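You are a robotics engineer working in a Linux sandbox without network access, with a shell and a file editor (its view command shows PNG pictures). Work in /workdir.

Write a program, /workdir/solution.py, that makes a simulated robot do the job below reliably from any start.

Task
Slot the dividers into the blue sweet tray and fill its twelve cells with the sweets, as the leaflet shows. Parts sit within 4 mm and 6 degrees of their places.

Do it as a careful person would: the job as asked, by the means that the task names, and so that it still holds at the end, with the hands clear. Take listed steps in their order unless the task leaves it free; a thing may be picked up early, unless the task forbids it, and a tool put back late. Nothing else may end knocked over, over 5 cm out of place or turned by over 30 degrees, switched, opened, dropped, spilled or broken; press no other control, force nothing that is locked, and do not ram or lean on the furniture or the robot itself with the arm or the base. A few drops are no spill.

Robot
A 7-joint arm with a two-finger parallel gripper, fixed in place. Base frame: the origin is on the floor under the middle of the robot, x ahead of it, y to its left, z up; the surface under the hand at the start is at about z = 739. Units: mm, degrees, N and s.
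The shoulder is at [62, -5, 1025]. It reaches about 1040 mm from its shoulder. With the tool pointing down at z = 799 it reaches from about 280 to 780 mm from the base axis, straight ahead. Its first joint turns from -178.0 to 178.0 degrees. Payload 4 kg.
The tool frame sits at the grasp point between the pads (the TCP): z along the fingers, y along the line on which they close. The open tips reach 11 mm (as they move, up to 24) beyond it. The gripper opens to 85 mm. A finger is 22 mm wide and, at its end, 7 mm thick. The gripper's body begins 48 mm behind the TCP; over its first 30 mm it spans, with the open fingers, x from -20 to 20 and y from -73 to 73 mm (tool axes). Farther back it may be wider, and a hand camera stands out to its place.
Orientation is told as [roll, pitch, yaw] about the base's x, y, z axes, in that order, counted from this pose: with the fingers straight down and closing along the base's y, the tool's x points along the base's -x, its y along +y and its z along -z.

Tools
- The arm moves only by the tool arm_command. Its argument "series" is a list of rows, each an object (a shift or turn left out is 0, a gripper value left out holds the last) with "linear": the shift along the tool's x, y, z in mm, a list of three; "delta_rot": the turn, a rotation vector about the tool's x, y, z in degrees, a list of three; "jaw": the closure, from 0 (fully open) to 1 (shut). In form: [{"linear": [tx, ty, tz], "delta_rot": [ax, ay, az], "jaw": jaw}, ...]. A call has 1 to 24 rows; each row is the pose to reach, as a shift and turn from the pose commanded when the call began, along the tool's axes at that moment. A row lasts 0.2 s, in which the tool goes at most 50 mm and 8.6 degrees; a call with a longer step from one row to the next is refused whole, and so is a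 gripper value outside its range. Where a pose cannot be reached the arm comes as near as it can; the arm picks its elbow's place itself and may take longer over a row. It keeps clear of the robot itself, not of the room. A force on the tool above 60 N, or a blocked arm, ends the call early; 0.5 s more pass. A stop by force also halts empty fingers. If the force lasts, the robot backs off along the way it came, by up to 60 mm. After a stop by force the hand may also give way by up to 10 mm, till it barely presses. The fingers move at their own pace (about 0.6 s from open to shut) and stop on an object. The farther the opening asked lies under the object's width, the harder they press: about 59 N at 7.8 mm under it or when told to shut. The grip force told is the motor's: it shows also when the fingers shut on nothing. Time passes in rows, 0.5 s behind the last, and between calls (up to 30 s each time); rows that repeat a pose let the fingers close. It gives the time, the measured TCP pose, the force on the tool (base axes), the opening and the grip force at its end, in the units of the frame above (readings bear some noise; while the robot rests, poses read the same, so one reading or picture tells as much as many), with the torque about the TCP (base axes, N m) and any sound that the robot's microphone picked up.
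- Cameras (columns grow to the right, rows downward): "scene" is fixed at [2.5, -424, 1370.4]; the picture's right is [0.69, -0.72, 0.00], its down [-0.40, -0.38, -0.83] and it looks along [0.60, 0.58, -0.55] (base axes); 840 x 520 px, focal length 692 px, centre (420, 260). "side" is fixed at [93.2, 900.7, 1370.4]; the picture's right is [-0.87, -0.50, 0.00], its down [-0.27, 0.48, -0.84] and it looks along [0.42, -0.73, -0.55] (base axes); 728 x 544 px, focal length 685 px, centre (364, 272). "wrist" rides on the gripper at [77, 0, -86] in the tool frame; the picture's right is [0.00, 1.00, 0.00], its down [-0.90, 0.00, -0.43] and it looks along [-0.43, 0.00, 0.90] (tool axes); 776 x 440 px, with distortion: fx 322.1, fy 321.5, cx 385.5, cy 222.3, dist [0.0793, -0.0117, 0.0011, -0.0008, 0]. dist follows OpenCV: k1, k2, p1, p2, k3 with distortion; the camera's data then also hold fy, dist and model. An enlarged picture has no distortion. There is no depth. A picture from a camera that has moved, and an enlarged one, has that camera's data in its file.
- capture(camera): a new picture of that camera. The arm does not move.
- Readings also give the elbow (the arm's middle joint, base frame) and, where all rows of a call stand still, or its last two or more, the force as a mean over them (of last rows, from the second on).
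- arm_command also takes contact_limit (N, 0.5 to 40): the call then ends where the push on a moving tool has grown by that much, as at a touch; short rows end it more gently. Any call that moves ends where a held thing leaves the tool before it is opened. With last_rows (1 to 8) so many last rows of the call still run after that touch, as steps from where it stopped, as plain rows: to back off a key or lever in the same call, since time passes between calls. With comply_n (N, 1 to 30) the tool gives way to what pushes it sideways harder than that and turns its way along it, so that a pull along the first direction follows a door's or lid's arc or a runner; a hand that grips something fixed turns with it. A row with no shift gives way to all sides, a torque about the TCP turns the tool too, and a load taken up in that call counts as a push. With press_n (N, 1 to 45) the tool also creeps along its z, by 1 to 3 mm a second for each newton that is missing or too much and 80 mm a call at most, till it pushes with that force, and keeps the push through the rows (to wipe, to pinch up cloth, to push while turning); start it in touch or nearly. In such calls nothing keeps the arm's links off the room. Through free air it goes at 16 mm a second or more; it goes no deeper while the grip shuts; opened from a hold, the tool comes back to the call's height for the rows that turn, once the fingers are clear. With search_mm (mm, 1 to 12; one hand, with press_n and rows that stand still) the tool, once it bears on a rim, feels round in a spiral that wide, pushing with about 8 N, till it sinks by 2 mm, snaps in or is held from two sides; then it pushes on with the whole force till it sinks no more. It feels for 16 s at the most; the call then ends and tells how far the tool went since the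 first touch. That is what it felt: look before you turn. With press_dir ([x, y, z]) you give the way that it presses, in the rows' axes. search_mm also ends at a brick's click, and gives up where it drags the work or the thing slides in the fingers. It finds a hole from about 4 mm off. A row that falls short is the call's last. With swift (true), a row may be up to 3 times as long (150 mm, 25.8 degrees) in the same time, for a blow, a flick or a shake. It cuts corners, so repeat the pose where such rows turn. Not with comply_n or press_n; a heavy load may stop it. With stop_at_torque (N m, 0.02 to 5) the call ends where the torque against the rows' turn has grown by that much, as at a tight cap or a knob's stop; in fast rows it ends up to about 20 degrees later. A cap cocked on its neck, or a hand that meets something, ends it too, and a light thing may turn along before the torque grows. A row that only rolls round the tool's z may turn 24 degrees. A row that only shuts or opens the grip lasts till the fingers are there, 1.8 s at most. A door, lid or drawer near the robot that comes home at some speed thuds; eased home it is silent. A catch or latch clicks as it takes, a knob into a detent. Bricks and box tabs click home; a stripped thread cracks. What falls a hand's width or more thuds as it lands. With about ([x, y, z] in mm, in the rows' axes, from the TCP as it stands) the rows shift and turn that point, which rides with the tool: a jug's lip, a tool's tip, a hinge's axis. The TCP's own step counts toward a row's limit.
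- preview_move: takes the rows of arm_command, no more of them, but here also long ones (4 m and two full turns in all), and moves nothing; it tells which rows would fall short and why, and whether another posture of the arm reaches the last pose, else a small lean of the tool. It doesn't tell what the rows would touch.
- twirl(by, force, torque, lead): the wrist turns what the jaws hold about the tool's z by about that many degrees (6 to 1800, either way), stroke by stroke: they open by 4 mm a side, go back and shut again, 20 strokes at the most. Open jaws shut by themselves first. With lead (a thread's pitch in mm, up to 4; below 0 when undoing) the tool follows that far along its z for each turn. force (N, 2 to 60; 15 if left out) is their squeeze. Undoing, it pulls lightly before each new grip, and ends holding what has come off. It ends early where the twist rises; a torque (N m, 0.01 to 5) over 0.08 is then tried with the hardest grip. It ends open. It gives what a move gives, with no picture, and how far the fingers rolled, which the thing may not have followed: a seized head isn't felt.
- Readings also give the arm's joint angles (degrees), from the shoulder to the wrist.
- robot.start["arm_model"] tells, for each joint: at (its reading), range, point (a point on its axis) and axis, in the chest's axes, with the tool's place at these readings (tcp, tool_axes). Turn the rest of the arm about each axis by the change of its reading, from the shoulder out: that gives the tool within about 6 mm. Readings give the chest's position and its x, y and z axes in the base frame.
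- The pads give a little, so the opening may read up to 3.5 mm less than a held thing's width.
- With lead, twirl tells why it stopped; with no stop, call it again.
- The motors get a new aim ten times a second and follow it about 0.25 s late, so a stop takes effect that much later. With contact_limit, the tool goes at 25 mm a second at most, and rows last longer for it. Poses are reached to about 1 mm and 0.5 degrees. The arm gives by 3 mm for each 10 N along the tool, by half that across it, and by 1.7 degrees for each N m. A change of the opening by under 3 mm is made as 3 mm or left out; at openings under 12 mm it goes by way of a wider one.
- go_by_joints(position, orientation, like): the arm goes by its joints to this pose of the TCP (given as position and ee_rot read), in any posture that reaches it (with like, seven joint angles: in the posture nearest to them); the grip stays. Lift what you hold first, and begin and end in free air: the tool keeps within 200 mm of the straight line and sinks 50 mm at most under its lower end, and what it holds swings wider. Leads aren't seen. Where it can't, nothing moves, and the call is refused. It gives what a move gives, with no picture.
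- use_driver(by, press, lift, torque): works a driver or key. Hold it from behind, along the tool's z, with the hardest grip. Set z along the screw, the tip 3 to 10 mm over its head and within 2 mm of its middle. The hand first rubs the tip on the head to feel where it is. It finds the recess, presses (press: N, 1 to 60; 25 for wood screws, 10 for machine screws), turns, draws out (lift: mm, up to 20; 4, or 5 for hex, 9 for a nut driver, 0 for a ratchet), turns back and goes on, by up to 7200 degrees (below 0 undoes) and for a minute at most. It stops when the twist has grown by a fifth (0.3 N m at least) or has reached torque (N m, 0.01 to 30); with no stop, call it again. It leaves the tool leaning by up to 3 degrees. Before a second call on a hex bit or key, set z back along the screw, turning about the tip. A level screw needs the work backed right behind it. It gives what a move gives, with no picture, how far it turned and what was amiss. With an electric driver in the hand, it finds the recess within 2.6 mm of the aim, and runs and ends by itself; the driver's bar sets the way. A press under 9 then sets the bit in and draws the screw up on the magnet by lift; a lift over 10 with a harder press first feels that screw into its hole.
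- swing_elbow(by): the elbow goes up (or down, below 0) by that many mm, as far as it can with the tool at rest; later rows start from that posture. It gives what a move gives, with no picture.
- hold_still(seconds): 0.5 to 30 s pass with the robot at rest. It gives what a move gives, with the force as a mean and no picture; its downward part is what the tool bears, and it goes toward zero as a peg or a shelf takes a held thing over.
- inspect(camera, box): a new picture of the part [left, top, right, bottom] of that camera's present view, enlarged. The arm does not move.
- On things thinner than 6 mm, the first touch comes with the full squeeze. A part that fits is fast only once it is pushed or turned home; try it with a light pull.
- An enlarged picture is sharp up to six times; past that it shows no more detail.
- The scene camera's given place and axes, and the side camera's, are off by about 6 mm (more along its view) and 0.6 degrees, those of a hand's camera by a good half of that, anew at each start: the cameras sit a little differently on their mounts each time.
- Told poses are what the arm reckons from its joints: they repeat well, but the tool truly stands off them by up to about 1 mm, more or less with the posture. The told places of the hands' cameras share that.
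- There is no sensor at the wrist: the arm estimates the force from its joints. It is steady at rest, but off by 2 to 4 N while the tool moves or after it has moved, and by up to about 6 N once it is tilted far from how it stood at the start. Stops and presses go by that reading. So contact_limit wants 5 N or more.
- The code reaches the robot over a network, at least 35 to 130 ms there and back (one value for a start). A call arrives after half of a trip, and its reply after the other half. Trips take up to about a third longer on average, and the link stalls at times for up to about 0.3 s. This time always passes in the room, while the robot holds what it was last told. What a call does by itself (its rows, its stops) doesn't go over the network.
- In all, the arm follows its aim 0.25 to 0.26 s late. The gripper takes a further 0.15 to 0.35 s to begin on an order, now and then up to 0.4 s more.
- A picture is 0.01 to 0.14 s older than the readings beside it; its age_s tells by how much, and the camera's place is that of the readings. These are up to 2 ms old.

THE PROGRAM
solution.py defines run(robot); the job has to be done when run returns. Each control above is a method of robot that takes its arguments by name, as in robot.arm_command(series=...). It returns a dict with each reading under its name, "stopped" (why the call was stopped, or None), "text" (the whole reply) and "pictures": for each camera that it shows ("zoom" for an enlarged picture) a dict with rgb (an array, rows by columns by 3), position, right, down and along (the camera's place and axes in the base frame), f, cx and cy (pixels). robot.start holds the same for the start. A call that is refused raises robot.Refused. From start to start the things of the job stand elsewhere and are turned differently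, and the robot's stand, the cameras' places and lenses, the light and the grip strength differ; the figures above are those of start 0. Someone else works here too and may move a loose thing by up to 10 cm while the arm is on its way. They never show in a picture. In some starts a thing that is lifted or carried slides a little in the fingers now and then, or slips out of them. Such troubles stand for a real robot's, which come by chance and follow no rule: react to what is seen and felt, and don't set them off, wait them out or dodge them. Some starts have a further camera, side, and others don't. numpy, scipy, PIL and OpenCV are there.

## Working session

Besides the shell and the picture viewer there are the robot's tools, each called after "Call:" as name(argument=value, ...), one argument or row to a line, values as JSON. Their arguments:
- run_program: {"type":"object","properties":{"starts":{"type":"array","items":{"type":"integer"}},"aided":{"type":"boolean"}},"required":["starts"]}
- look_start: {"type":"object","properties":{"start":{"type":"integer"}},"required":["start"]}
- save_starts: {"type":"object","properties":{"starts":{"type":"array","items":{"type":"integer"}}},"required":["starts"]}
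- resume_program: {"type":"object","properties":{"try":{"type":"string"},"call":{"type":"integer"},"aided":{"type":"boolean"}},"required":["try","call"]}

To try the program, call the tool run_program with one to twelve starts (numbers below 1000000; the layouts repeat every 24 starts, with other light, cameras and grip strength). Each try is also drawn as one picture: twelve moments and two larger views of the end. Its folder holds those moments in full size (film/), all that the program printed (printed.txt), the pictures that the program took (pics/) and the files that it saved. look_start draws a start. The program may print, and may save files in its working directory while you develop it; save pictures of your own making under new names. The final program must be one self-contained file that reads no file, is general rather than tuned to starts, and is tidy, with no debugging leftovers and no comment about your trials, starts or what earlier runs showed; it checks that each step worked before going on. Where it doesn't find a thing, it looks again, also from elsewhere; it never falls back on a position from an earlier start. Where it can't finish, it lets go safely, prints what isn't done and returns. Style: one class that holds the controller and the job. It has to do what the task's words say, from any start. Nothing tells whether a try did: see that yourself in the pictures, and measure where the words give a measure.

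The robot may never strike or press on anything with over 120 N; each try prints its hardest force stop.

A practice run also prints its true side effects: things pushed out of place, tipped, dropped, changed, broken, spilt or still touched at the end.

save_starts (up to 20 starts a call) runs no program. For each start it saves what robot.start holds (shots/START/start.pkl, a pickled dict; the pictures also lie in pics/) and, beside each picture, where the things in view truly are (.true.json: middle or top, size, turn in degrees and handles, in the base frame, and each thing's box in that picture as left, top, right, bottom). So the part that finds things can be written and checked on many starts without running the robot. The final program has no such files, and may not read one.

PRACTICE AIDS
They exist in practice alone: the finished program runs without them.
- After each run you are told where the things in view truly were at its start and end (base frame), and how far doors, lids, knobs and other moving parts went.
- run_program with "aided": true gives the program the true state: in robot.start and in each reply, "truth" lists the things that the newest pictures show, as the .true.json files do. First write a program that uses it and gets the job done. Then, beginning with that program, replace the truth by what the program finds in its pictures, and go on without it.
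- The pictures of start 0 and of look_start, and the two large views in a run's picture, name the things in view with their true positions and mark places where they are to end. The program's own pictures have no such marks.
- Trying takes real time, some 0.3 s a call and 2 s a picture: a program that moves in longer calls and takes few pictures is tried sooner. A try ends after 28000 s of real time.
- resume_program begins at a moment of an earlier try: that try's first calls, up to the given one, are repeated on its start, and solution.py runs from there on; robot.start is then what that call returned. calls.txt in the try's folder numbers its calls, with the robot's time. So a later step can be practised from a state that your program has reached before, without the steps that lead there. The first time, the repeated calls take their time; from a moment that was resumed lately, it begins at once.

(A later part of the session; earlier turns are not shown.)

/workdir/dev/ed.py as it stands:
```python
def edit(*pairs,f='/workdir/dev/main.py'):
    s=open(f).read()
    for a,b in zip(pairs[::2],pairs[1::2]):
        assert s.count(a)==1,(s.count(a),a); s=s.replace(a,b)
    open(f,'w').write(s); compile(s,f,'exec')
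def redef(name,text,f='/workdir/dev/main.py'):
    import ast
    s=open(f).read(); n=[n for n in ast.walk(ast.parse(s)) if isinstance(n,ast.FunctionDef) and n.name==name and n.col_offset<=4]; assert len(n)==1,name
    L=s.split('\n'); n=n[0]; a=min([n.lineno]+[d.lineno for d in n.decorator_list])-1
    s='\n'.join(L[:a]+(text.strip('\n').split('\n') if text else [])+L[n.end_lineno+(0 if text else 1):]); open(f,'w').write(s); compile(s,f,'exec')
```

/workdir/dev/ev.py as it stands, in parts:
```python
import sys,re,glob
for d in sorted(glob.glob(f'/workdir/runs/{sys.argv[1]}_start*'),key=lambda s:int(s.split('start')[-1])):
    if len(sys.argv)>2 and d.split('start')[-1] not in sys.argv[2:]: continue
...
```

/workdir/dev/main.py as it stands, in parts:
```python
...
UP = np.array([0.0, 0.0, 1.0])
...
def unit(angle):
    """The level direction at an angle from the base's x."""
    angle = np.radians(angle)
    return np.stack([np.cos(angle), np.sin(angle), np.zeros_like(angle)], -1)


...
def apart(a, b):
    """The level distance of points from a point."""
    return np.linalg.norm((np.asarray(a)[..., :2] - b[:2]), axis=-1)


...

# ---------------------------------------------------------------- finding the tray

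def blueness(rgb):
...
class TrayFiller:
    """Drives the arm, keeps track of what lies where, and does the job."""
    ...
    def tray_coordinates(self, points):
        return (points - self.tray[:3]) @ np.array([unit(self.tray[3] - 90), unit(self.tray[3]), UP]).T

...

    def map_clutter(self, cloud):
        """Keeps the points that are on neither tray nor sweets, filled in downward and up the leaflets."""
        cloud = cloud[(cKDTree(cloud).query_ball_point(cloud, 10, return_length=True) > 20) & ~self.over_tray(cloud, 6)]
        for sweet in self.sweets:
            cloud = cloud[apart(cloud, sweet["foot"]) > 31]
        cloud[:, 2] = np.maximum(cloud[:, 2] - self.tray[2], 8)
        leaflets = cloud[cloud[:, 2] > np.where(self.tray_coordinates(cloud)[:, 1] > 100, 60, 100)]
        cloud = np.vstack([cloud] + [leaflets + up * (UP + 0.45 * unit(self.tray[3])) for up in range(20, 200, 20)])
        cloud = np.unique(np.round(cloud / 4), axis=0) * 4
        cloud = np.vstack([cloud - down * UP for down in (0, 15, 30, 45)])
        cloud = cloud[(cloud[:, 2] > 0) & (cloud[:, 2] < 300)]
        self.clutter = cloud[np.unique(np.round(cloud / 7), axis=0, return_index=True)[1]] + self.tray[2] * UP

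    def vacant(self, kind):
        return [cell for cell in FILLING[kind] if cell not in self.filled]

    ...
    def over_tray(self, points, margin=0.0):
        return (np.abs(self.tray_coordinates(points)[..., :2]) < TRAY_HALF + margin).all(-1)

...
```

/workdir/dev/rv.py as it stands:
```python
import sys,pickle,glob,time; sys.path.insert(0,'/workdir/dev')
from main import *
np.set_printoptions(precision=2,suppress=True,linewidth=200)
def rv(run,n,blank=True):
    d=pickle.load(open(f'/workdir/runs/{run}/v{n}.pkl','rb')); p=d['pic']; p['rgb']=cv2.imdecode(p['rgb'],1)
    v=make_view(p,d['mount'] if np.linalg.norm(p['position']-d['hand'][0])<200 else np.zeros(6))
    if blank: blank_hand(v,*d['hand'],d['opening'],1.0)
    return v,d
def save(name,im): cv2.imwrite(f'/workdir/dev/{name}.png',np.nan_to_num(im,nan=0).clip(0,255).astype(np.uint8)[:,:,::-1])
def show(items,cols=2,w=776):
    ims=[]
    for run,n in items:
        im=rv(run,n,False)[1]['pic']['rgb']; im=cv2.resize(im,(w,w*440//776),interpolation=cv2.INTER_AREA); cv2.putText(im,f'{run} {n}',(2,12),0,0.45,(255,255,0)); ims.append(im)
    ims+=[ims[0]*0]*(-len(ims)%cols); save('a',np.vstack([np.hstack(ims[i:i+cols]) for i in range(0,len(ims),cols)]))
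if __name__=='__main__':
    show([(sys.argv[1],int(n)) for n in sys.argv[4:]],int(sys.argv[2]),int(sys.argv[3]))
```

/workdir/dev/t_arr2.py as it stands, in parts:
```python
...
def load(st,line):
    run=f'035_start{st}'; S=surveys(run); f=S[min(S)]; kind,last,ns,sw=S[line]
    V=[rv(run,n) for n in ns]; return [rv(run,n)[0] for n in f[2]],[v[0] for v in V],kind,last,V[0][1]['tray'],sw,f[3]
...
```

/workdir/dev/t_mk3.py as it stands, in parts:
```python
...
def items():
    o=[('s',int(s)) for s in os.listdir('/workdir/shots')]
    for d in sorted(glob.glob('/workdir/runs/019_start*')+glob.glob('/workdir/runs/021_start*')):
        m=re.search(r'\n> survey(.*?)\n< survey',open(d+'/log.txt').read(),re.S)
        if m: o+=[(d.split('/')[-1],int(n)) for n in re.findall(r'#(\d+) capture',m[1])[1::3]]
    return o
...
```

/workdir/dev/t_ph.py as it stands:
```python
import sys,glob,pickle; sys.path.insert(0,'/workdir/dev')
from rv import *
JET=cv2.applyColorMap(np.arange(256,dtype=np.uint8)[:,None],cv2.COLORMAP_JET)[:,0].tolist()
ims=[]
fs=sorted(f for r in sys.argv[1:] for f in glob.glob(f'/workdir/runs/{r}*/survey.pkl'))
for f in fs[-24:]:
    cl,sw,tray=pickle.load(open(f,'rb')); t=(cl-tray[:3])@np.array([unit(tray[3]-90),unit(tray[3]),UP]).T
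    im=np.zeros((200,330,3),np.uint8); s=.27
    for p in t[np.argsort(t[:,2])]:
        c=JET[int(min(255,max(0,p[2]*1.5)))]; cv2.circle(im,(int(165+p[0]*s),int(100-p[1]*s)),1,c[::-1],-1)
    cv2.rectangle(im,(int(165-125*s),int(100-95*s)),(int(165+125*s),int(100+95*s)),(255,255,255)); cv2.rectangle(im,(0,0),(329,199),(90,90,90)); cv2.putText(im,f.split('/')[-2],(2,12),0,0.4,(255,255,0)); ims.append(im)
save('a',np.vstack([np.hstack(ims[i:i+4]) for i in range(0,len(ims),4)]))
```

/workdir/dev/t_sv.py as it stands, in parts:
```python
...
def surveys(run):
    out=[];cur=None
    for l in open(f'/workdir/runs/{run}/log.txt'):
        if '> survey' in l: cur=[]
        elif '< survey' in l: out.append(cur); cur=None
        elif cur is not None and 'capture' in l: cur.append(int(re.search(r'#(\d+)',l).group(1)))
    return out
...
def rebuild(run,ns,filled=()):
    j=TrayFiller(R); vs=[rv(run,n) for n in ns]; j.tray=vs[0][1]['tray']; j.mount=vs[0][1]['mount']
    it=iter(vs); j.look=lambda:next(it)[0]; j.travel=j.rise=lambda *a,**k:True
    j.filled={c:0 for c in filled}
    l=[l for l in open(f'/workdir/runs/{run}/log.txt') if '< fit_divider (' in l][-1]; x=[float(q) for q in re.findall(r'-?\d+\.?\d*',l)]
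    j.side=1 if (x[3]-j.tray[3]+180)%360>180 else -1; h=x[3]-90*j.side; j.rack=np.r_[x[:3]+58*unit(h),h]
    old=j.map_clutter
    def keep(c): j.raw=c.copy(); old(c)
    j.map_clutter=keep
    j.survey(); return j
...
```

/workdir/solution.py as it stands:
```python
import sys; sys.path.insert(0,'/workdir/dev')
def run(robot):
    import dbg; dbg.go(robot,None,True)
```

```bash
cd /workdir && export OMP_NUM_THREADS=1 && sed -i "s#^fs=.*#fs=sorted(f for r in sys.argv[1:] for f in glob.glob(f'/workdir/runs/{r}*/survey.pkl'))#; s#range(0,24,4)#range(0,len(ims),4)#" dev/t_ph.py && python3 dev/t_ph.py 040
```

```text
(no output)
```

View /workdir/dev/a.png

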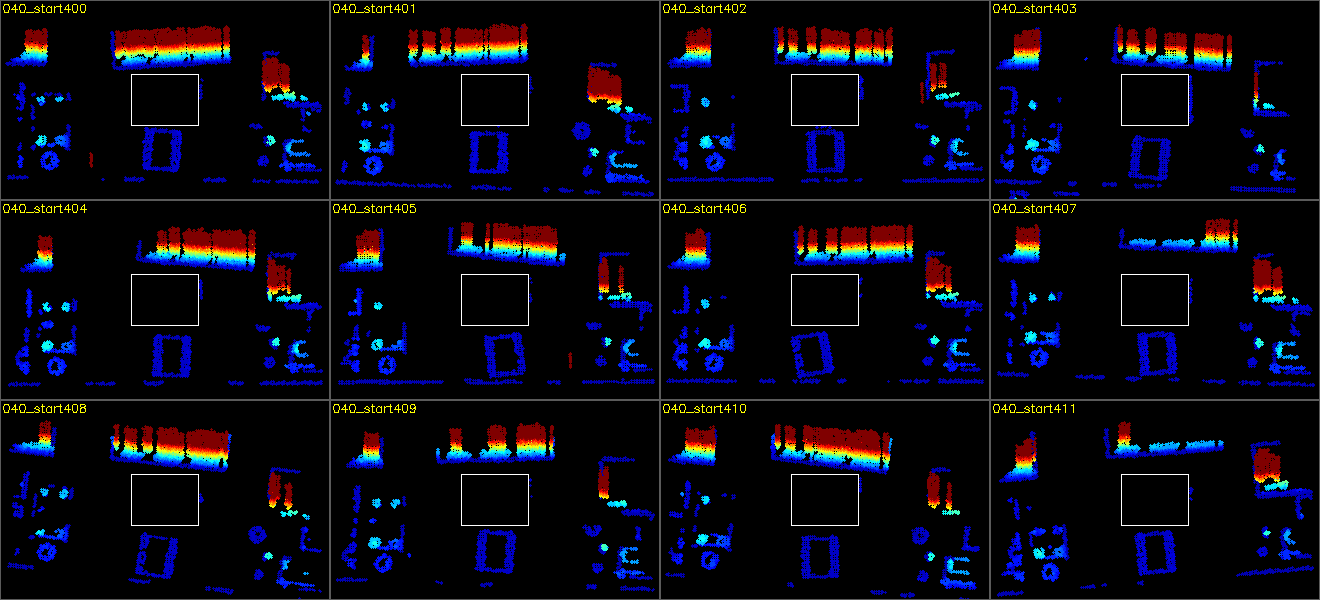

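```bash
cd /workdir && export OMP_NUM_THREADS=1 && cat > dev/t_gr.py <<'EOF'
from t_sv import *
import os
out={}
for d in sorted(glob.glob('/workdir/runs/040*')+glob.glob('/workdir/runs/039*')+glob.glob('/workdir/runs/037*')):
    run=d.split('/')[-1]
    for i,ns in enumerate(surveys(run)[:3]):
        j=rebuild(run,ns); out[run,i]=(j.raw.astype(np.float32),j.tray,j.sweets,j.rack)
pickle.dump(out,open('/workdir/data/raw.pkl','wb')); print(len(out))
EOF
cd dev && time timeout 550 python3 t_gr.py
```

```text
60
real	6m53.884s
user	7m32.104s
sys	0m25.980s
```

```bash
cd /workdir/dev && export OMP_NUM_THREADS=1 && python3 - <<'EOF'
from ed import *
redef('map_clutter','''
    def map_clutter(self, cloud):
        """Keeps the points that are on neither tray nor sweets, filled in downward and up the leaflets."""
        cloud = cloud[(cKDTree(cloud).query_ball_point(cloud, 10, return_length=True) > 20) & ~self.over_tray(cloud, 6)]
        for sweet in self.sweets:
            cloud = cloud[apart(cloud, sweet["foot"]) > 31]
        cloud[:, 2] = np.maximum(cloud[:, 2] - self.tray[2], 8)
        cloud = grounded(np.unique(np.round(cloud / 2), axis=0) * 2)
        leaflets = cloud[cloud[:, 2] > np.where(self.tray_coordinates(cloud)[:, 1] > 100, 50, 100)]
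        cloud = np.vstack([cloud] + [leaflets + up * (UP + 0.45 * unit(self.tray[3])) for up in range(20, 200, 20)])
        cloud = np.unique(np.round(cloud / 4), axis=0) * 4
        cloud = np.vstack([cloud - down * UP for down in (0, 15, 30, 45)])
        cloud = cloud[(cloud[:, 2] > 0) & (cloud[:, 2] < 300)]
        self.clutter = cloud[np.unique(np.round(cloud / 7), axis=0, return_index=True)[1]] + self.tray[2] * UP
''')
edit('''# ---------------------------------------------------------------- finding the tray
''','''def grounded(cloud):
    """The points, with heights counted from the table, that are linked to it by others and so do not float."""
    kept = cloud[cloud[:, 2] < 75]
    for _ in range(4):
        kept = cloud[cKDTree(kept).query(cloud)[0] < 55]
    return kept


# ---------------------------------------------------------------- finding the tray
''')
EOF
cat > t_gr2.py <<'EOF'
from t_sv import *
D=pickle.load(open('/workdir/data/raw.pkl','rb')); g=main.grounded; ims=[]
for key,(raw,tray,sweets,rack) in D.items():
    j=TrayFiller(R); j.tray=tray; j.sweets=sweets; box={}
    def spy(c): k=g(c); box['out']=c[cKDTree(k).query(c)[0]>0]; return k
    main.grounded=spy; t0=time.time(); j.map_clutter(raw.astype(float)); o=j.tray_coordinates(box['out']+tray[2]*UP)
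    t=j.tray_coordinates(j.clutter); sus=t[(np.abs(t[:,0])<345)&(t[:,1]<60)&(t[:,2]>45)]
    if len(o) or len(sus): print(key,'removed',np.unique((o/40).round().astype(int)*40,axis=0).tolist()[:6],'left',np.unique((sus/40).round().astype(int)*40,axis=0).tolist()[:5],round(time.time()-t0,1))
EOF
timeout 500 python3 t_gr2.py
```

```text
('037_start226', 1) removed [[-400, 80, 120]] left [] 0.3
('037_start226', 2) removed [[-400, 80, 120]] left [] 0.3
('039_start235', 0) removed [] left [[-280, -280, 40], [-280, -280, 80]] 0.4
('039_start239', 2) removed [[-280, -240, 240]] left [] 0.3
('040_start400', 1) removed [[-280, -240, 240]] left [] 0.3
('040_start402', 0) removed [[360, 0, 200]] left [] 0.3
('040_start405', 1) removed [[280, -240, 240]] left [] 0.4
```

```bash
cd /workdir; sed -i "s/^CHANCE=.*/CHANCE={'tart':0.4,'square':0.4,'drop':0.6,'ball':0.6}/" dev/sdrop.py && cp dev/sdrop.py solution.py
```

```text
(no output)
```

Call:
run_program(
  starts=[412,413,414,415,416,417,418,419,420,421,422,423],
  aided=true,
)

```text
start 412: the program ran to its end; ended at 1018 s after 657 calls; force stops 0; side effects: none; picture: runs/041_start412/film.png
truly, at the start (base frame, mm): blue sweet tray middle [654.0, 291.0, 749.0], turned -62.0 degrees; long divider middle [500.0, 222.0, 753.0], turned -56.0 degrees; long divider middle [524.0, 238.0, 753.0], turned -56.0 degrees; short divider middle [427.0, 173.0, 753.0], turned -56.0 degrees; short divider middle [452.0, 189.0, 753.0], turned -56.0 degrees; short divider middle [476.0, 205.0, 753.0], turned -56.0 degrees; coconut tart middle [383.0, 496.0, 745.0], turned -155.0 degrees; coconut drop middle [559.0, 559.0, 748.0], turned 78.0 degrees; pink coconut square middle [579.0, 458.0, 748.0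], turned -64.0 degrees; coconut tart middle [453.0, 538.0, 745.0], turned -12.0 degrees; pink coconut square middle [360.0, 366.0, 748.0], turned -93.0 degrees; tamarind ball middle [410.0, 422.0, 749.0], turned 114.0 degrees; tamarind ball middle [504.0, 64.0, 749.0], turned -79.0 degrees; pink coconut square middle [785.0, 113.0, 748.0], turned -154.0 degrees; coconut tart middle [861.0, 255.0, 745.0], turned 66.0 degrees; pink coconut square middle [669.0, 7.0, 748.0], turned 104.0 degrees
truly, at the end (base frame, mm): blue sweet tray middle [656.0, 291.0, 749.0], turned -63.0 degrees; long divider middle [629.0, 277.0, 752.0], turned -63.0 degrees; long divider middle [684.0, 304.0, 752.0], turned -63.0 degrees; short divider middle [628.0, 345.0, 752.0], turned 26.0 degrees; short divider middle [656.0, 291.0, 752.0], turned 27.0 degrees; short divider middle [684.0, 237.0, 752.0], turned 27.0 degrees; coconut tart middle [560.0, 345.0, 749.0], turned 46.0 degrees; coconut drop middle [588.0, 290.0, 752.0], turned 109.0 degrees; pink coconut square middle [698.0, 346.0, 752.0], turned -63.0 degrees; coconut tart middle [668.0, 400.0, 749.0], turned -3.0 degrees; pink coconut square middle [614.0, 372.0, 752.0], turned -63.0 degrees; tamarind ball middle [643.0, 318.0, 753.0], turned 137.0 degrees; tamarind ball middle [671.0, 264.0, 753.0], turned -115.0 degrees; pink coconut square middle [699.0, 210.0, 752.0], turned -153.0 degrees; coconut tart middle [753.0, 237.0, 749.0], turned 60.0 degrees; pink coconut square middle [616.0, 237.0, 752.0], turned 117.0 degrees
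The tray is filled.
real 1248 cpu 142

start 413: the program ran to its end; ended at 1083 s after 696 calls; force stops 0; side effects: none; picture: runs/041_start413/film.png
truly, at the start (base frame, mm): blue sweet tray middle [668.0, 124.0, 753.0], turned -86.0 degrees; long divider middle [493.0, 101.0, 757.0], turned -84.0 degrees; long divider middle [522.0, 104.0, 757.0], turned -84.0 degrees; short divider middle [407.0, 93.0, 757.0], turned -84.0 degrees; short divider middle [436.0, 96.0, 757.0], turned -84.0 degrees; short divider middle [464.0, 98.0, 757.0], turned -84.0 degrees; coconut tart middle [544.0, 377.0, 749.0], turned -132.0 degrees; coconut drop middle [467.0, 261.0, 752.0], turned -82.0 degrees; pink coconut square middle [395.0, 296.0, 752.0], turned -35.0 degrees; coconut tart middle [710.0, 320.0, 749.0], turned -143.0 degrees; pink coconut square middle [474.0, 420.0, 752.0], turned 112.0 degrees; tamarind ball middle [709.0, 444.0, 753.0], turned -117.0 degrees; tamarind ball middle [452.0, -180.0, 753.0], turned -84.0 degrees; pink coconut square middle [723.0, -151.0, 752.0], turned 136.0 degrees; coconut tart middle [485.0, -98.0, 749.0], turned -117.0 degrees; pink coconut square middle [753.0, -64.0, 752.0], turned -105.0 degrees
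truly, at the end (base frame, mm): blue sweet tray middle [670.0, 124.0, 753.0], turned -86.0 degrees; long divider middle [639.0, 122.0, 756.0], turned -86.0 degrees; long divider middle [701.0, 126.0, 756.0], turned -86.0 degrees; short divider middle [675.0, 63.0, 756.0], turned -176.0 degrees; short divider middle [670.0, 124.0, 756.0], turned -176.0 degrees; short divider middle [666.0, 184.0, 756.0], turned -176.0 degrees; coconut tart middle [603.0, 210.0, 753.0], turned -165.0 degrees; coconut drop middle [607.0, 150.0, 756.0], turned -61.0 degrees; pink coconut square middle [664.0, 215.0, 756.0], turned -85.0 degrees; coconut tart middle [724.0, 220.0, 753.0], turned -121.0 degrees; pink coconut square middle [612.0, 89.0, 756.0], turned 95.0 degrees; tamarind ball middle [666.0, 154.0, 757.0], turned -96.0 degrees; tamarind ball middle [672.0, 92.0, 757.0], turned -91.0 degrees; pink coconut square middle [678.0, 33.0, 756.0], turned -175.0 degrees; coconut tart middle [617.0, 28.0, 753.0], turned 169.0 degrees; pink coconut square middle [729.0, 159.0, 756.0], turned -86.0 degrees
The tray is filled.
real 1304 cpu 139

start 414: the program ran to its end; ended at 1277 s after 792 calls; force stops 0; side effects: none; picture: runs/041_start414/film.png
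truly, at the start (base frame, mm): blue sweet tray middle [690.0, 26.0, 748.0], turned -101.0 degrees; long divider middle [541.0, 84.0, 752.0], turned -100.0 degrees; long divider middle [569.0, 79.0, 752.0], turned -100.0 degrees; short divider middle [455.0, 99.0, 752.0], turned -100.0 degrees; short divider middle [483.0, 94.0, 752.0], turned -100.0 degrees; short divider middle [512.0, 89.0, 752.0], turned -100.0 degrees; coconut tart middle [523.0, 403.0, 744.0], turned 97.0 degrees; coconut drop middle [713.0, 256.0, 747.0], turned 131.0 degrees; pink coconut square middle [830.0, 168.0, 747.0], turned -170.0 degrees; coconut tart middle [613.0, 258.0, 744.0], turned 39.0 degrees; pink coconut square middle [595.0, 340.0, 747.0], turned 165.0 degrees; tamarind ball middle [502.0, 278.0, 748.0], turned -149.0 degrees; tamarind ball middle [802.0, -244.0, 748.0], turned 75.0 degrees; pink coconut square middle [414.0, -131.0, 747.0], turned 84.0 degrees; coconut tart middle [640.0, -173.0, 744.0], turned -115.0 degrees; pink coconut square middle [561.0, -137.0, 747.0], turned -105.0 degrees
truly, at the end (base frame, mm): blue sweet tray middle [691.0, 26.0, 748.0], turned -101.0 degrees; long divider middle [660.0, 32.0, 751.0], turned -100.0 degrees; long divider middle [721.0, 21.0, 751.0], turned -100.0 degrees; short divider middle [679.0, -33.0, 751.0], turned 169.0 degrees; short divider middle [691.0, 27.0, 751.0], turned 170.0 degrees; short divider middle [702.0, 86.0, 751.0], turned 170.0 degrees; coconut tart middle [647.0, 128.0, 748.0], turned 85.0 degrees; coconut drop middle [745.0, -14.0, 751.0], turned 162.0 degrees; pink coconut square middle [756.0, 45.0, 751.0], turned 169.0 degrees; coconut tart middle [767.0, 105.0, 748.0], turned 47.0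 degrees; pink coconut square middle [707.0, 115.0, 751.0], turned 169.0 degrees; tamarind ball middle [696.0, 56.0, 752.0], turned -147.0 degrees; tamarind ball middle [684.0, -4.0, 752.0], turned 124.0 degrees; pink coconut square middle [626.0, 8.0, 751.0], turned 80.0 degrees; coconut tart middle [735.0, -75.0, 748.0], turned 131.0 degrees; pink coconut square middle [675.0, -64.0, 751.0], turned -101.0 degrees
The tray is filled.
real 1609 cpu 203

start 415: the program ran to its end; ended at 1568 s after 922 calls; force stops 0; side effects: none; picture: runs/041_start415/film.png
truly, at the start (base frame, mm): blue sweet tray middle [689.0, 327.0, 753.0], turned -80.0 degrees; long divider middle [526.0, 297.0, 757.0], turned -68.0 degrees; long divider middle [553.0, 308.0, 757.0], turned -68.0 degrees; short divider middle [445.0, 265.0, 757.0], turned -68.0 degrees; short divider middle [472.0, 276.0, 757.0], turned -68.0 degrees; short divider middle [499.0, 286.0, 757.0], turned -68.0 degrees; coconut tart middle [451.0, 540.0, 749.0], turned -59.0 degrees; coconut drop middle [564.0, 509.0, 752.0], turned 48.0 degrees; pink coconut square middle [428.0, 421.0, 752.0], turned -121.0 degrees; coconut tart middle [842.0, 544.0, 749.0], turned 42.0 degrees; pink coconut square middle [648.0, 589.0, 752.0], turned 26.0 degrees; tamarind ball middle [672.0, 528.0, 753.0], turned -66.0 degrees; tamarind ball middle [616.0, 77.0, 753.0], turned 112.0 degrees; pink coconut square middle [785.0, 159.0, 752.0], turned -88.0 degrees; coconut tart middle [531.0, 100.0, 749.0], turned 177.0 degrees; pink coconut square middle [732.0, 54.0, 752.0], turned -68.0 degrees
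truly, at the end (base frame, mm): blue sweet tray middle [683.0, 279.0, 753.0], turned -78.0 degrees; long divider middle [653.0, 272.0, 756.0], turned -79.0 degrees; long divider middle [713.0, 284.0, 756.0], turned -79.0 degrees; short divider middle [695.0, 219.0, 757.0], turned -169.0 degrees; short divider middle [683.0, 279.0, 756.0], turned -169.0 degrees; short divider middle [671.0, 338.0, 757.0], turned -169.0 degrees; coconut tart middle [726.0, 380.0, 753.0], turned -64.0 degrees; coconut drop middle [617.0, 297.0, 756.0], turned 56.0 degrees; pink coconut square middle [630.0, 237.0, 756.0], turned -168.0 degrees; coconut tart middle [643.0, 176.0, 753.0], turned 178.0 degrees; pink coconut square middle [665.0, 368.0, 756.0], turned -168.0 degrees; tamarind ball middle [678.0, 308.0, 757.0], turned -52.0 degrees; tamarind ball middle [689.0, 249.0, 757.0], turned 0.0 degrees; pink coconut square middle [738.0, 322.0, 756.0], turned -78.0 degrees; coconut tart middle [760.0, 200.0, 753.0], turned -139.0 degrees; pink coconut square middle [702.0, 189.0, 756.0], turned -78.0 degrees
The tray is filled.
real 1830 cpu 265

start 416: the program ran to its end; ended at 1260 s after 780 calls; force stops 0; side effects: none; picture: runs/041_start416/film.png
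truly, at the start (base frame, mm): blue sweet tray middle [714.0, 24.0, 764.0], turned -102.0 degrees; long divider middle [548.0, 40.0, 768.0], turned -92.0 degrees; long divider middle [577.0, 39.0, 768.0], turned -92.0 degrees; short divider middle [461.0, 43.0, 768.0], turned -92.0 degrees; short divider middle [490.0, 42.0, 768.0], turned -92.0 degrees; short divider middle [519.0, 41.0, 768.0], turned -92.0 degrees; coconut tart middle [827.0, 251.0, 760.0], turned 96.0 degrees; coconut drop middle [472.0, 205.0, 763.0], turned 20.0 degrees; pink coconut square middle [740.0, 222.0, 763.0], turned -9.0 degrees; coconut tart middle [753.0, 296.0, 760.0], turned -7.0 degrees; pink coconut square middle [592.0, 210.0, 763.0], turned 179.0 degrees; tamarind ball middle [668.0, 225.0, 764.0], turned -113.0 degrees; tamarind ball middle [761.0, -164.0, 764.0], turned 77.0 degrees; pink coconut square middle [568.0, -140.0, 763.0], turned -7.0 degrees; coconut tart middle [547.0, -200.0, 760.0], turned 171.0 degrees; pink coconut square middle [822.0, -199.0, 763.0], turned 38.0 degrees
truly, at the end (base frame, mm): blue sweet tray middle [714.0, 24.0, 764.0], turned -102.0 degrees; long divider middle [684.0, 31.0, 767.0], turned -102.0 degrees; long divider middle [744.0, 18.0, 767.0], turned -102.0 degrees; short divider middle [701.0, -35.0, 767.0], turned 167.0 degrees; short divider middle [714.0, 25.0, 767.0], turned 168.0 degrees; short divider middle [727.0, 84.0, 767.0], turned 168.0 degrees; coconut tart middle [635.0, -53.0, 764.0], turned 139.0 degrees; coconut drop middle [661.0, 67.0, 767.0], turned 24.0 degrees; pink coconut square middle [779.0, 41.0, 767.0], turned -12.0 degrees; coconut tart middle [793.0, 100.0, 764.0], turned -9.0 degrees; pink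 coconut square middle [734.0, 114.0, 767.0], turned 168.0 degrees; tamarind ball middle [720.0, 54.0, 768.0], turned -96.0 degrees; tamarind ball middle [707.0, -6.0, 768.0], turned 109.0 degrees; pink coconut square middle [695.0, -65.0, 767.0], turned -13.0 degrees; coconut tart middle [754.0, -79.0, 764.0], turned 172.0 degrees; pink coconut square middle [648.0, 8.0, 767.0], turned 77.0 degrees
The tray is filled.
real 1559 cpu 188

start 417: the program ran to its end; ended at 1034 s after 679 calls; force stops 0; side effects: none; picture: runs/041_start417/film.png
truly, at the start (base frame, mm): blue sweet tray middle [655.0, 322.0, 759.0], turned -81.0 degrees; long divider middle [477.0, 325.0, 763.0], turned -78.0 degrees; long divider middle [505.0, 331.0, 763.0], turned -78.0 degrees; short divider middle [392.0, 306.0, 763.0], turned -78.0 degrees; short divider middle [420.0, 312.0, 763.0], turned -78.0 degrees; short divider middle [449.0, 318.0, 763.0], turned -78.0 degrees; coconut tart middle [697.0, 514.0, 755.0], turned 152.0 degrees; coconut drop middle [501.0, 539.0, 758.0], turned -24.0 degrees; pink coconut square middle [429.0, 521.0, 758.0], turned -165.0 degrees; coconut tart middle [669.0, 587.0, 755.0], turned 111.0 degrees; pink coconut square middle [371.0, 486.0, 758.0], turned 105.0 degrees; tamarind ball middle [566.0, 478.0, 759.0], turned 113.0 degrees; tamarind ball middle [461.0, 10.0, 759.0], turned -122.0 degrees; pink coconut square middle [785.0, 75.0, 758.0], turned 155.0 degrees; coconut tart middle [566.0, 107.0, 755.0], turned 115.0 degrees; pink coconut square middle [609.0, 39.0, 758.0], turned -57.0 degrees
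truly, at the end (base frame, mm): blue sweet tray middle [647.0, 322.0, 759.0], turned -81.0 degrees; long divider middle [617.0, 318.0, 762.0], turned -81.0 degrees; long divider middle [677.0, 327.0, 762.0], turned -81.0 degrees; short divider middle [656.0, 262.0, 762.0], turned -171.0 degrees; short divider middle [646.0, 323.0, 762.0], turned -171.0 degrees; short divider middle [637.0, 383.0, 762.0], turned -171.0 degrees; coconut tart middle [692.0, 422.0, 759.0], turned 159.0 degrees; coconut drop middle [582.0, 343.0, 762.0], turned -23.0 degrees; pink coconut square middle [591.0, 284.0, 762.0], turned -171.0 degrees; coconut tart middle [571.0, 402.0, 759.0], turned 113.0 degrees; pink coconut square middle [632.0, 413.0, 762.0], turned 99.0 degrees; tamarind ball middle [641.0, 353.0, 763.0], turned 105.0 degrees; tamarind ball middle [651.0, 293.0, 763.0], turned -69.0 degrees; pink coconut square middle [699.0, 362.0, 762.0], turned -171.0 degrees; coconut tart middle [600.0, 223.0, 759.0], turned 155.0 degrees; pink coconut square middle [661.0, 232.0, 762.0], turned -81.0 degrees
The tray is filled.
real 1272 cpu 128

start 418: the program ran to its end; ended at 1354 s after 811 calls; force stops 0; side effects: none; picture: runs/041_start418/film.png
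truly, at the start (base frame, mm): blue sweet tray middle [609.0, 359.0, 761.0], turned -86.0 degrees; long divider middle [440.0, 374.0, 765.0], turned -87.0 degrees; long divider middle [469.0, 376.0, 765.0], turned -87.0 degrees; short divider middle [353.0, 369.0, 765.0], turned -87.0 degrees; short divider middle [382.0, 371.0, 765.0], turned -87.0 degrees; short divider middle [411.0, 372.0, 765.0], turned -87.0 degrees; coconut tart middle [535.0, 633.0, 757.0], turned 3.0 degrees; coconut drop middle [427.0, 549.0, 760.0], turned 64.0 degrees; pink coconut square middle [579.0, 534.0, 760.0], turned -49.0 degrees; coconut tart middle [687.0, 548.0, 757.0], turned -93.0 degrees; pink coconut square middle [390.0, 631.0, 760.0], turned 37.0 degrees; tamarind ball middle [340.0, 548.0, 761.0], turned 161.0 degrees; tamarind ball middle [549.0, 72.0, 761.0], turned 124.0 degrees; pink coconut square middle [384.0, 207.0, 760.0], turned -152.0 degrees; coconut tart middle [480.0, 46.0, 757.0], turned -83.0 degrees; pink coconut square middle [636.0, 81.0, 760.0], turned -44.0 degrees
truly, at the end (base frame, mm): blue sweet tray middle [609.0, 362.0, 761.0], turned -86.0 degrees; long divider middle [579.0, 360.0, 764.0], turned -86.0 degrees; long divider middle [640.0, 365.0, 764.0], turned -86.0 degrees; short divider middle [614.0, 301.0, 764.0], turned -176.0 degrees; short divider middle [609.0, 363.0, 764.0], turned -176.0 degrees; short divider middle [605.0, 423.0, 764.0], turned -176.0 degrees; coconut tart middle [541.0, 449.0, 761.0], turned -8.0 degrees; coconut drop middle [546.0, 389.0, 764.0], turned 50.0 degrees; pink coconut square middle [602.0, 452.0, 764.0], turned 95.0 degrees; coconut tart middle [663.0, 457.0, 761.0], turned -87.0 degrees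; pink coconut square middle [550.0, 328.0, 767.0], turned 5.0 degrees; tamarind ball middle [607.0, 393.0, 765.0], turned 152.0 degrees; tamarind ball middle [612.0, 331.0, 765.0], turned 166.0 degrees; pink coconut square middle [616.0, 270.0, 764.0], turned -176.0 degrees; coconut tart middle [677.0, 275.0, 761.0], turned -32.0 degrees; pink coconut square middle [669.0, 397.0, 764.0], turned -86.0 degrees
The tray is filled.
real 1672 cpu 234

start 419: the program ran to its end; ended at 1072 s after 695 calls; force stops 0; side effects: sweet3 broken; picture: runs/041_start419/film.png
truly, at the start (base frame, mm): blue sweet tray middle [495.0, 429.0, 761.0], turned -50.0 degrees; long divider middle [373.0, 302.0, 765.0], turned -49.0 degrees; long divider middle [394.0, 321.0, 765.0], turned -49.0 degrees; short divider middle [307.0, 245.0, 765.0], turned -49.0 degrees; short divider middle [329.0, 264.0, 765.0], turned -49.0 degrees; short divider middle [351.0, 283.0, 765.0], turned -49.0 degrees; coconut tart middle [368.0, 554.0, 757.0], turned -177.0 degrees; coconut drop middle [172.0, 535.0, 760.0], turned 151.0 degrees; pink coconut square middle [351.0, 707.0, 760.0], turned 51.0 degrees; coconut tart middle [422.0, 647.0, 757.0], turned 22.0 degrees; pink coconut square middle [252.0, 549.0, 760.0], turned -56.0 degrees; tamarind ball middle [269.0, 459.0, 761.0], turned 93.0 degrees; tamarind ball middle [540.0, 47.0, 761.0], turned 167.0 degrees; pink coconut square middle [439.0, 142.0, 760.0], turned -124.0 degrees; coconut tart middle [648.0, 201.0, 757.0], turned -142.0 degrees; pink coconut square middle [609.0, 281.0, 760.0], turned 52.0 degrees
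truly, at the end (base frame, mm): blue sweet tray middle [497.0, 433.0, 761.0], turned -50.0 degrees; long divider middle [474.0, 413.0, 764.0], turned -50.0 degrees; long divider middle [521.0, 452.0, 764.0], turned -51.0 degrees; short divider middle [536.0, 385.0, 764.0], turned -140.0 degrees; short divider middle [497.0, 432.0, 764.0], turned -140.0 degrees; short divider middle [458.0, 479.0, 764.0], turned -141.0 degrees; coconut tart middle [486.0, 542.0, 761.0], turned 179.0 degrees; coconut drop middle [430.0, 418.0, 764.0], turned 144.0 degrees; pink coconut square middle [469.0, 371.0, 764.0], turned 39.0 degrees; coconut tart middle [391.0, 465.0, 761.0], turned -76.0 degrees; pink coconut square middle [439.0, 504.0, 764.0], turned -50.0 degrees; tamarind ball middle [477.0, 457.0, 765.0], turned 144.0 degrees; tamarind ball middle [516.0, 410.0, 765.0], turned 149.0 degrees; pink coconut square middle [555.0, 362.0, 764.0], turned -140.0 degrees; coconut tart middle [509.0, 323.0, 761.0], turned 178.0 degrees; pink coconut square middle [525.0, 496.0, 764.0], turned 40.0 degrees
The tray is filled.
real 1348 cpu 144

start 420: the program ran to its end; ended at 1149 s after 797 calls; force stops 0; side effects: none; picture: runs/041_start420/film.png
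truly, at the start (base frame, mm): blue sweet tray middle [655.0, 106.0, 763.0], turned -92.0 degrees; long divider middle [501.0, 113.0, 767.0], turned -93.0 degrees; long divider middle [530.0, 112.0, 767.0], turned -93.0 degrees; short divider middle [414.0, 117.0, 767.0], turned -93.0 degrees; short divider middle [443.0, 116.0, 767.0], turned -93.0 degrees; short divider middle [472.0, 114.0, 767.0], turned -93.0 degrees; coconut tart middle [822.0, 384.0, 759.0], turned -150.0 degrees; coconut drop middle [685.0, 317.0, 762.0], turned 64.0 degrees; pink coconut square middle [422.0, 336.0, 762.0], turned 95.0 degrees; coconut tart middle [794.0, 280.0, 759.0], turned 159.0 degrees; pink coconut square middle [522.0, 315.0, 762.0], turned 121.0 degrees; tamarind ball middle [594.0, 319.0, 763.0], turned -87.0 degrees; tamarind ball middle [410.0, -158.0, 763.0], turned -23.0 degrees; pink coconut square middle [624.0, -71.0, 762.0], turned 66.0 degrees; coconut tart middle [409.0, -69.0, 759.0], turned -151.0 degrees; pink coconut square middle [495.0, -225.0, 762.0], turned 89.0 degrees
truly, at the end (base frame, mm): blue sweet tray middle [656.0, 106.0, 763.0], turned -92.0 degrees; long divider middle [625.0, 107.0, 766.0], turned -92.0 degrees; long divider middle [687.0, 106.0, 766.0], turned -92.0 degrees; short divider middle [654.0, 46.0, 766.0], turned 178.0 degrees; short divider middle [656.0, 107.0, 766.0], turned 178.0 degrees; short divider middle [658.0, 168.0, 766.0], turned 178.0 degrees; coconut tart middle [599.0, 199.0, 763.0], turned -162.0 degrees; coconut drop middle [598.0, 138.0, 766.0], turned 41.0 degrees; pink coconut square middle [595.0, 78.0, 766.0], turned 88.0 degrees; coconut tart middle [720.0, 195.0, 763.0], turned -178.0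 degrees; pink coconut square middle [659.0, 198.0, 766.0], turned 87.0 degrees; tamarind ball middle [655.0, 77.0, 767.0], turned -103.0 degrees; tamarind ball middle [658.0, 136.0, 767.0], turned -41.0 degrees; pink coconut square middle [718.0, 135.0, 766.0], turned -92.0 degrees; coconut tart middle [592.0, 17.0, 763.0], turned 178.0 degrees; pink coconut square middle [652.0, 15.0, 766.0], turned 88.0 degrees
The tray is filled.
real 1302 cpu 127

start 421: the program ran to its end; ended at 971 s after 690 calls; force stops 0; side effects: none; picture: runs/041_start421/film.png
truly, at the start (base frame, mm): blue sweet tray middle [753.0, 132.0, 753.0], turned -101.0 degrees; long divider middle [574.0, 164.0, 757.0], turned -89.0 degrees; long divider middle [603.0, 165.0, 757.0], turned -89.0 degrees; short divider middle [487.0, 163.0, 757.0], turned -89.0 degrees; short divider middle [516.0, 163.0, 757.0], turned -89.0 degrees; short divider middle [545.0, 164.0, 757.0], turned -89.0 degrees; coconut tart middle [523.0, 375.0, 749.0], turned -5.0 degrees; coconut drop middle [786.0, 426.0, 752.0], turned -180.0 degrees; pink coconut square middle [623.0, 351.0, 752.0], turned -161.0 degrees; coconut tart middle [848.0, 338.0, 749.0], turned 18.0 degrees; pink coconut square middle [514.0, 460.0, 752.0], turned 87.0 degrees; tamarind ball middle [699.0, 412.0, 753.0], turned -62.0 degrees; tamarind ball middle [721.0, -172.0, 753.0], turned -92.0 degrees; pink coconut square middle [523.0, -172.0, 752.0], turned -68.0 degrees; coconut tart middle [478.0, 23.0, 749.0], turned -58.0 degrees; pink coconut square middle [799.0, -92.0, 752.0], turned -155.0 degrees
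truly, at the end (base frame, mm): blue sweet tray middle [760.0, 134.0, 753.0], turned -101.0 degrees; long divider middle [730.0, 140.0, 756.0], turned -101.0 degrees; long divider middle [790.0, 129.0, 756.0], turned -101.0 degrees; short divider middle [748.0, 75.0, 756.0], turned 168.0 degrees; short divider middle [760.0, 135.0, 756.0], turned 168.0 degrees; short divider middle [771.0, 195.0, 756.0], turned 169.0 degrees; coconut tart middle [717.0, 235.0, 753.0], turned -41.0 degrees; coconut drop middle [707.0, 175.0, 756.0], turned -174.0 degrees; pink coconut square middle [778.0, 223.0, 756.0], turned 169.0 degrees; coconut tart middle [838.0, 212.0, 753.0], turned 20.0 degrees; pink coconut square middle [694.0, 116.0, 756.0], turned -11.0 degrees; tamarind ball middle [767.0, 163.0, 757.0], turned -71.0 degrees; tamarind ball middle [756.0, 104.0, 757.0], turned -43.0 degrees; pink coconut square middle [742.0, 44.0, 756.0], turned -101.0 degrees; coconut tart middle [682.0, 56.0, 753.0], turned -7.0 degrees; pink coconut square middle [826.0, 152.0, 756.0], turned -101.0 degrees
The tray is filled.
real 1128 cpu 96

start 422: the program ran to its end; ended at 1561 s after 868 calls; force stops 0; side effects: sweet8 broken; pastry pin leaflet was pushed out of place; picture: runs/041_start422/film.png
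truly, at the start (base frame, mm): blue sweet tray middle [626.0, 393.0, 745.0], turned -74.0 degrees; long divider middle [435.0, 387.0, 749.0], turned -73.0 degrees; long divider middle [463.0, 395.0, 749.0], turned -73.0 degrees; short divider middle [352.0, 362.0, 749.0], turned -73.0 degrees; short divider middle [380.0, 370.0, 749.0], turned -73.0 degrees; short divider middle [408.0, 378.0, 749.0], turned -73.0 degrees; coconut tart middle [424.0, 635.0, 741.0], turned 43.0 degrees; coconut drop middle [354.0, 606.0, 744.0], turned -91.0 degrees; pink coconut square middle [411.0, 548.0, 744.0], turned 11.0 degrees; coconut tart middle [622.0, 678.0, 741.0], turned 86.0 degrees; pink coconut square middle [553.0, 577.0, 744.0], turned 48.0 degrees; tamarind ball middle [631.0, 761.0, 745.0], turned 102.0 degrees; tamarind ball middle [524.0, 213.0, 745.0], turned 29.0 degrees; pink coconut square middle [518.0, 118.0, 744.0], turned 170.0 degrees; coconut tart middle [431.0, 160.0, 741.0], turned -20.0 degrees; pink coconut square middle [544.0, 44.0, 744.0], turned 152.0 degrees
truly, at the end (base frame, mm): blue sweet tray middle [632.0, 397.0, 745.0], turned -74.0 degrees; long divider middle [602.0, 389.0, 748.0], turned -74.0 degrees; long divider middle [661.0, 405.0, 748.0], turned -74.0 degrees; short divider middle [649.0, 338.0, 748.0], turned -164.0 degrees; short divider middle [632.0, 397.0, 748.0], turned -164.0 degrees; short divider middle [614.0, 455.0, 748.0], turned -164.0 degrees; coconut tart middle [548.0, 468.0, 745.0], turned 46.0 degrees; coconut drop middle [354.0, 606.0, 744.0], turned -91.0 degrees; pink coconut square middle [411.0, 548.0, 744.0], turned 11.0 degrees; coconut tart middle [667.0, 502.0, 745.0], turned 103.0 degrees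; pink coconut square middle [553.0, 577.0, 744.0], turned 48.0 degrees; tamarind ball middle [631.0, 761.0, 745.0], turned 102.0 degrees; tamarind ball middle [524.0, 213.0, 745.0], turned 29.0 degrees; pink coconut square middle [518.0, 118.0, 744.0], turned 170.0 degrees; coconut tart middle [491.0, 268.0, 750.0], turned 64.0 degrees; pink coconut square middle [544.0, 44.0, 744.0], turned 152.0 degrees
Stopped: a tart could not be put in its cell.
Not done (tarts not in their cells: 1; squares not in their cells: 4; drops not in their cells: 2; balls not in their cells: 2).
real 2020 cpu 483

start 423: the program ran to its end; ended at 1632 s after 949 calls; force stops 0; side effects: none; picture: runs/041_start423/film.png
truly, at the start (base frame, mm): blue sweet tray middle [603.0, 377.0, 747.0], turned -79.0 degrees; long divider middle [431.0, 286.0, 751.0], turned -71.0 degrees; long divider middle [458.0, 295.0, 751.0], turned -71.0 degrees; short divider middle [348.0, 258.0, 751.0], turned -71.0 degrees; short divider middle [376.0, 267.0, 751.0], turned -71.0 degrees; short divider middle [403.0, 276.0, 751.0], turned -71.0 degrees; coconut tart middle [324.0, 483.0, 743.0], turned -68.0 degrees; coconut drop middle [435.0, 521.0, 746.0], turned -126.0 degrees; pink coconut square middle [296.0, 559.0, 746.0], turned 148.0 degrees; coconut tart middle [568.0, 638.0, 743.0], turned -27.0 degrees; pink coconut square middle [624.0, 571.0, 746.0], turned 66.0 degrees; tamarind ball middle [498.0, 570.0, 747.0], turned -52.0 degrees; tamarind ball middle [506.0, -5.0, 747.0], turned -81.0 degrees; pink coconut square middle [522.0, 77.0, 746.0], turned -125.0 degrees; coconut tart middle [398.0, 112.0, 743.0], turned 44.0 degrees; pink coconut square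 middle [662.0, 114.0, 746.0], turned -18.0 degrees
truly, at the end (base frame, mm): blue sweet tray middle [600.0, 377.0, 747.0], turned -79.0 degrees; long divider middle [570.0, 372.0, 750.0], turned -79.0 degrees; long divider middle [629.0, 383.0, 750.0], turned -79.0 degrees; short divider middle [611.0, 318.0, 750.0], turned -169.0 degrees; short divider middle [599.0, 377.0, 750.0], turned -169.0 degrees; short divider middle [588.0, 437.0, 750.0], turned -169.0 degrees; coconut tart middle [557.0, 276.0, 747.0], turned -73.0 degrees; coconut drop middle [536.0, 395.0, 750.0], turned -128.0 degrees; pink coconut square middle [583.0, 467.0, 750.0], turned 102.0 degrees; coconut tart middle [642.0, 479.0, 747.0], turned -16.0 degrees; pink coconut square middle [654.0, 419.0, 750.0], turned 11.0 degrees; tamarind ball middle [595.0, 407.0, 751.0], turned -55.0 degrees; tamarind ball middle [607.0, 347.0, 751.0], turned -23.0 degrees; pink coconut square middle [546.0, 335.0, 750.0], turned 11.0 degrees; coconut tart middle [678.0, 299.0, 747.0], turned 85.0 degrees; pink coconut square middle [617.0, 287.0, 750.0], turned 11.0 degrees
The tray is filled.
real 1879 cpu 272
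```

```bash
cd /workdir && export OMP_NUM_THREADS=1; dev/E 041 2>&1 | sed 's/|\(ta\|sq\|dr\|ba\) \(ok\|T\|\.\) //g; s/ nobody@[0-9]*//g; s/ LEFT\[take_swe\]@[0-9]*//g' | cut -c1-700
```

```text
start412 take_p S |ta nottaken@284 S |ta D47 S B180/180@520 up B87/84@562 up STOP[set_down]@576 B0/0@592 |sq D115 S |dr D89 S |ba D92 S |ba ok
start413 take_p |18 notin@136 p-0.9 |18 notin@235 p-1 S |ta D113 S |ta D113 S B91/84@612 up B86/83@653 up STOP[set_down]@667 B0/0@683 |sq D119 ok S |dr D43 S B69@1136 up B0@1166 |ba D90 S |ba ok ok
start414 take_p S |ta D120 LEFT[put_swee]@349 empty@374 empty@395 S B84c/83@438 up B0/0@469 |ta D110 S B93@613 up STOP[set_down]@624 B0@643 |ta STOP[take_swe]@659 nottaken@660 S |ta D31 S |sq D112 S B0c/16@986 LEFT[retrieve]@991 up B0/0@1016 |sq nottaken@1046 S |dr D89 S B0c/0@1403 up B0/0@1432 |ba ok
start415 take_p S |ta set_do D109 LEFT[set_down]@299 gone@309 S B88/83@364 up B21/17@396 up B0/0@428 |ta STOP[take_swe]@446 nottaken@447 S |sq D43 S |sq set_do STOP[set_down]@804 take_p ok |sq D43 S B88/90@996 up B0/0@1027 |sq D86 S B89/90@1201 up B0/0@1229 |dr D109 S B0c@1456 up B0@1485 |ba D69 S B73/79@1762 up B0/0@1792 F nudge STOP[nudge]@1891 T F(4.5,-3.7) nudge STOP[nudge]@1912 ok
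start416 take_p S |ta D105 S B180/180@361 up B128/152@400 up B0/23@443 |ta STOP[take_swe]@559 nottaken@560 S |ta nottaken@685 S |ta gone@745 S B38/33@807 up STOP[set_down]@821 B0/0@837 |ta STOP[take_swe]@852 nottaken@853 S |sq STOP[put_swee]@996 ok |dr D46 S |ba ok |ba D119 S B0c/0@1521 up B0/0@1551 |ba ok
start417 take_p S |ta D60 S B180@408 up B87@439 up B0@470 |ta D23 S |sq STOP[put_swee]@739 T(-0.9,-3.4 y0) |sq nottaken@776 S |dr D93 S |dr STOP[take_swe]@1132 nottaken@1133 S |ba nottaken@1317 S |ba ok
start418 take_p S |ta D95 S |sq S B88c/90@650 up STOP[set_down]@663 B0/19@690 |sq nottaken@711 S |sq D45 S B1/19@937 up STOP[set_down]@950 B0/0@966 up LEFT[set_down]@979 STOP[set_down]@984 B0/0@1000 up STOP[set_down]@1013 B0/0@1029 up STOP[set_down]@1043 B0/0@1059 up STOP[set_down]@1072 B0/0@1088 |sq F(-0.5,3.4 y1) nudge STOP[nudge]@1145 ok |sq T(-0.7,-0.2 y1 T90) |ba D47 S |ba D88 S T(-0.7,-0.2 y1 T90)
start419 take_p S |ta D67 S |ta D90 S B98/83@537 up B180/180@568 up B86/84@598 LEFT[retrieve]@606 LEFT[retrieve]@607 up STOP[set_down]@614 B0/0@630 |ta D119 S |ba D69 S B72/79@1214 stand_ LEFT[stand_up]@1224 set_do B0/0@1248 |ba D68 S |ba ok
start420 take_p S |ta D117 F(2.5,-5.1) nudge STOP[nudge]@328 F(1.4,-2.1) nudge ok S |ta D108 S |sq D47 S |sq T(-0.6,-0. y0 T180) |sq D132 S |dr D116 S |ba D64 S |ba STOP[take_swe]@1285 nottaken@1286 S |ba nottaken@1379 S |ba STOP[take_swe]@1459 nottaken@1460 S |ba set_do D25 LEFT[set_down]@1605 gone@1614 S |ba ok
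start421 take_p S |ta D114 S |ta D114 S |sq D69 S |sq D44 S |sq D71 S |dr D95 S |ba D93 S |ba ok
start422 take_p S |ta D114 S B79@409 up STOP[set_down]@423 B0@440 |ta D71 S take_p B180/180@660 LEFT[retrieve]@667 up |ta gone@706 S |ta gone@805 S |ta gone@898 S |ta gone@984 S |ta gone@1081 S |ta gone@1173 S |ta gone@1248 S |ta gone@1340 S |ta gone@1433 S |ta gone@1525 S |ta gone@1608
start423 take_p S |ta D84 S B91@412 up LEFT[set_down]@425 |ta ok |ta gone@508 S B180@566 up B87@606 up STOP[set_down]@620 B0@639 |sq D68 S |sq D118 S B90/90@1072 up B180/0@1103 up STOP[set_down]@1116 B89/90@1141 up STOP[set_down]@1155 B180/0@1180 up STOP[set_down]@1193 B90/90@1218 up STOP[set_down]@1232 |sq gone@1263 S |sq nottaken@1337 S |sq set_do ok |dr D118 S B0c@1578 up B0@1607 |ba D91 S |ba ok
```

```bash
cd /workdir/dev && export OMP_NUM_THREADS=1 && cat > ends.py <<'EOF'
# ends.py RUN [starts] : tray crops from the last wrist picture of each try
import sys,glob,json; from rv import *
ds=[d for d in sorted(glob.glob(f'/workdir/runs/{sys.argv[1]}_start*')) if len(sys.argv)<3 or d.split('start')[-1] in sys.argv[2:]]
ims=[]; n=min(4,len(ds)) if len(ds)>4 else min(2,len(ds)); w=1320//max(n,2)
for d in ds:
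    f=sorted(glob.glob(d+'/pics/*_wrist.png'),key=lambda f:int(f.split('/')[-1].split('_')[0]))[-1]
    im=cv2.imread(f)[25:305,215:555,::-1]; im=cv2.resize(im,(w,w*280//340),interpolation=cv2.INTER_CUBIC); cv2.putText(im,d.split('/')[-1],(2,14),0,0.5,(255,255,255)); ims.append(im)
ims+=[ims[0]*0]*(-len(ims)%n); save('a',np.vstack([np.hstack(ims[i:i+n]) for i in range(0,len(ims),n)]))
EOF
python3 ends.py 041 418 420
```

```text
(no output)
```

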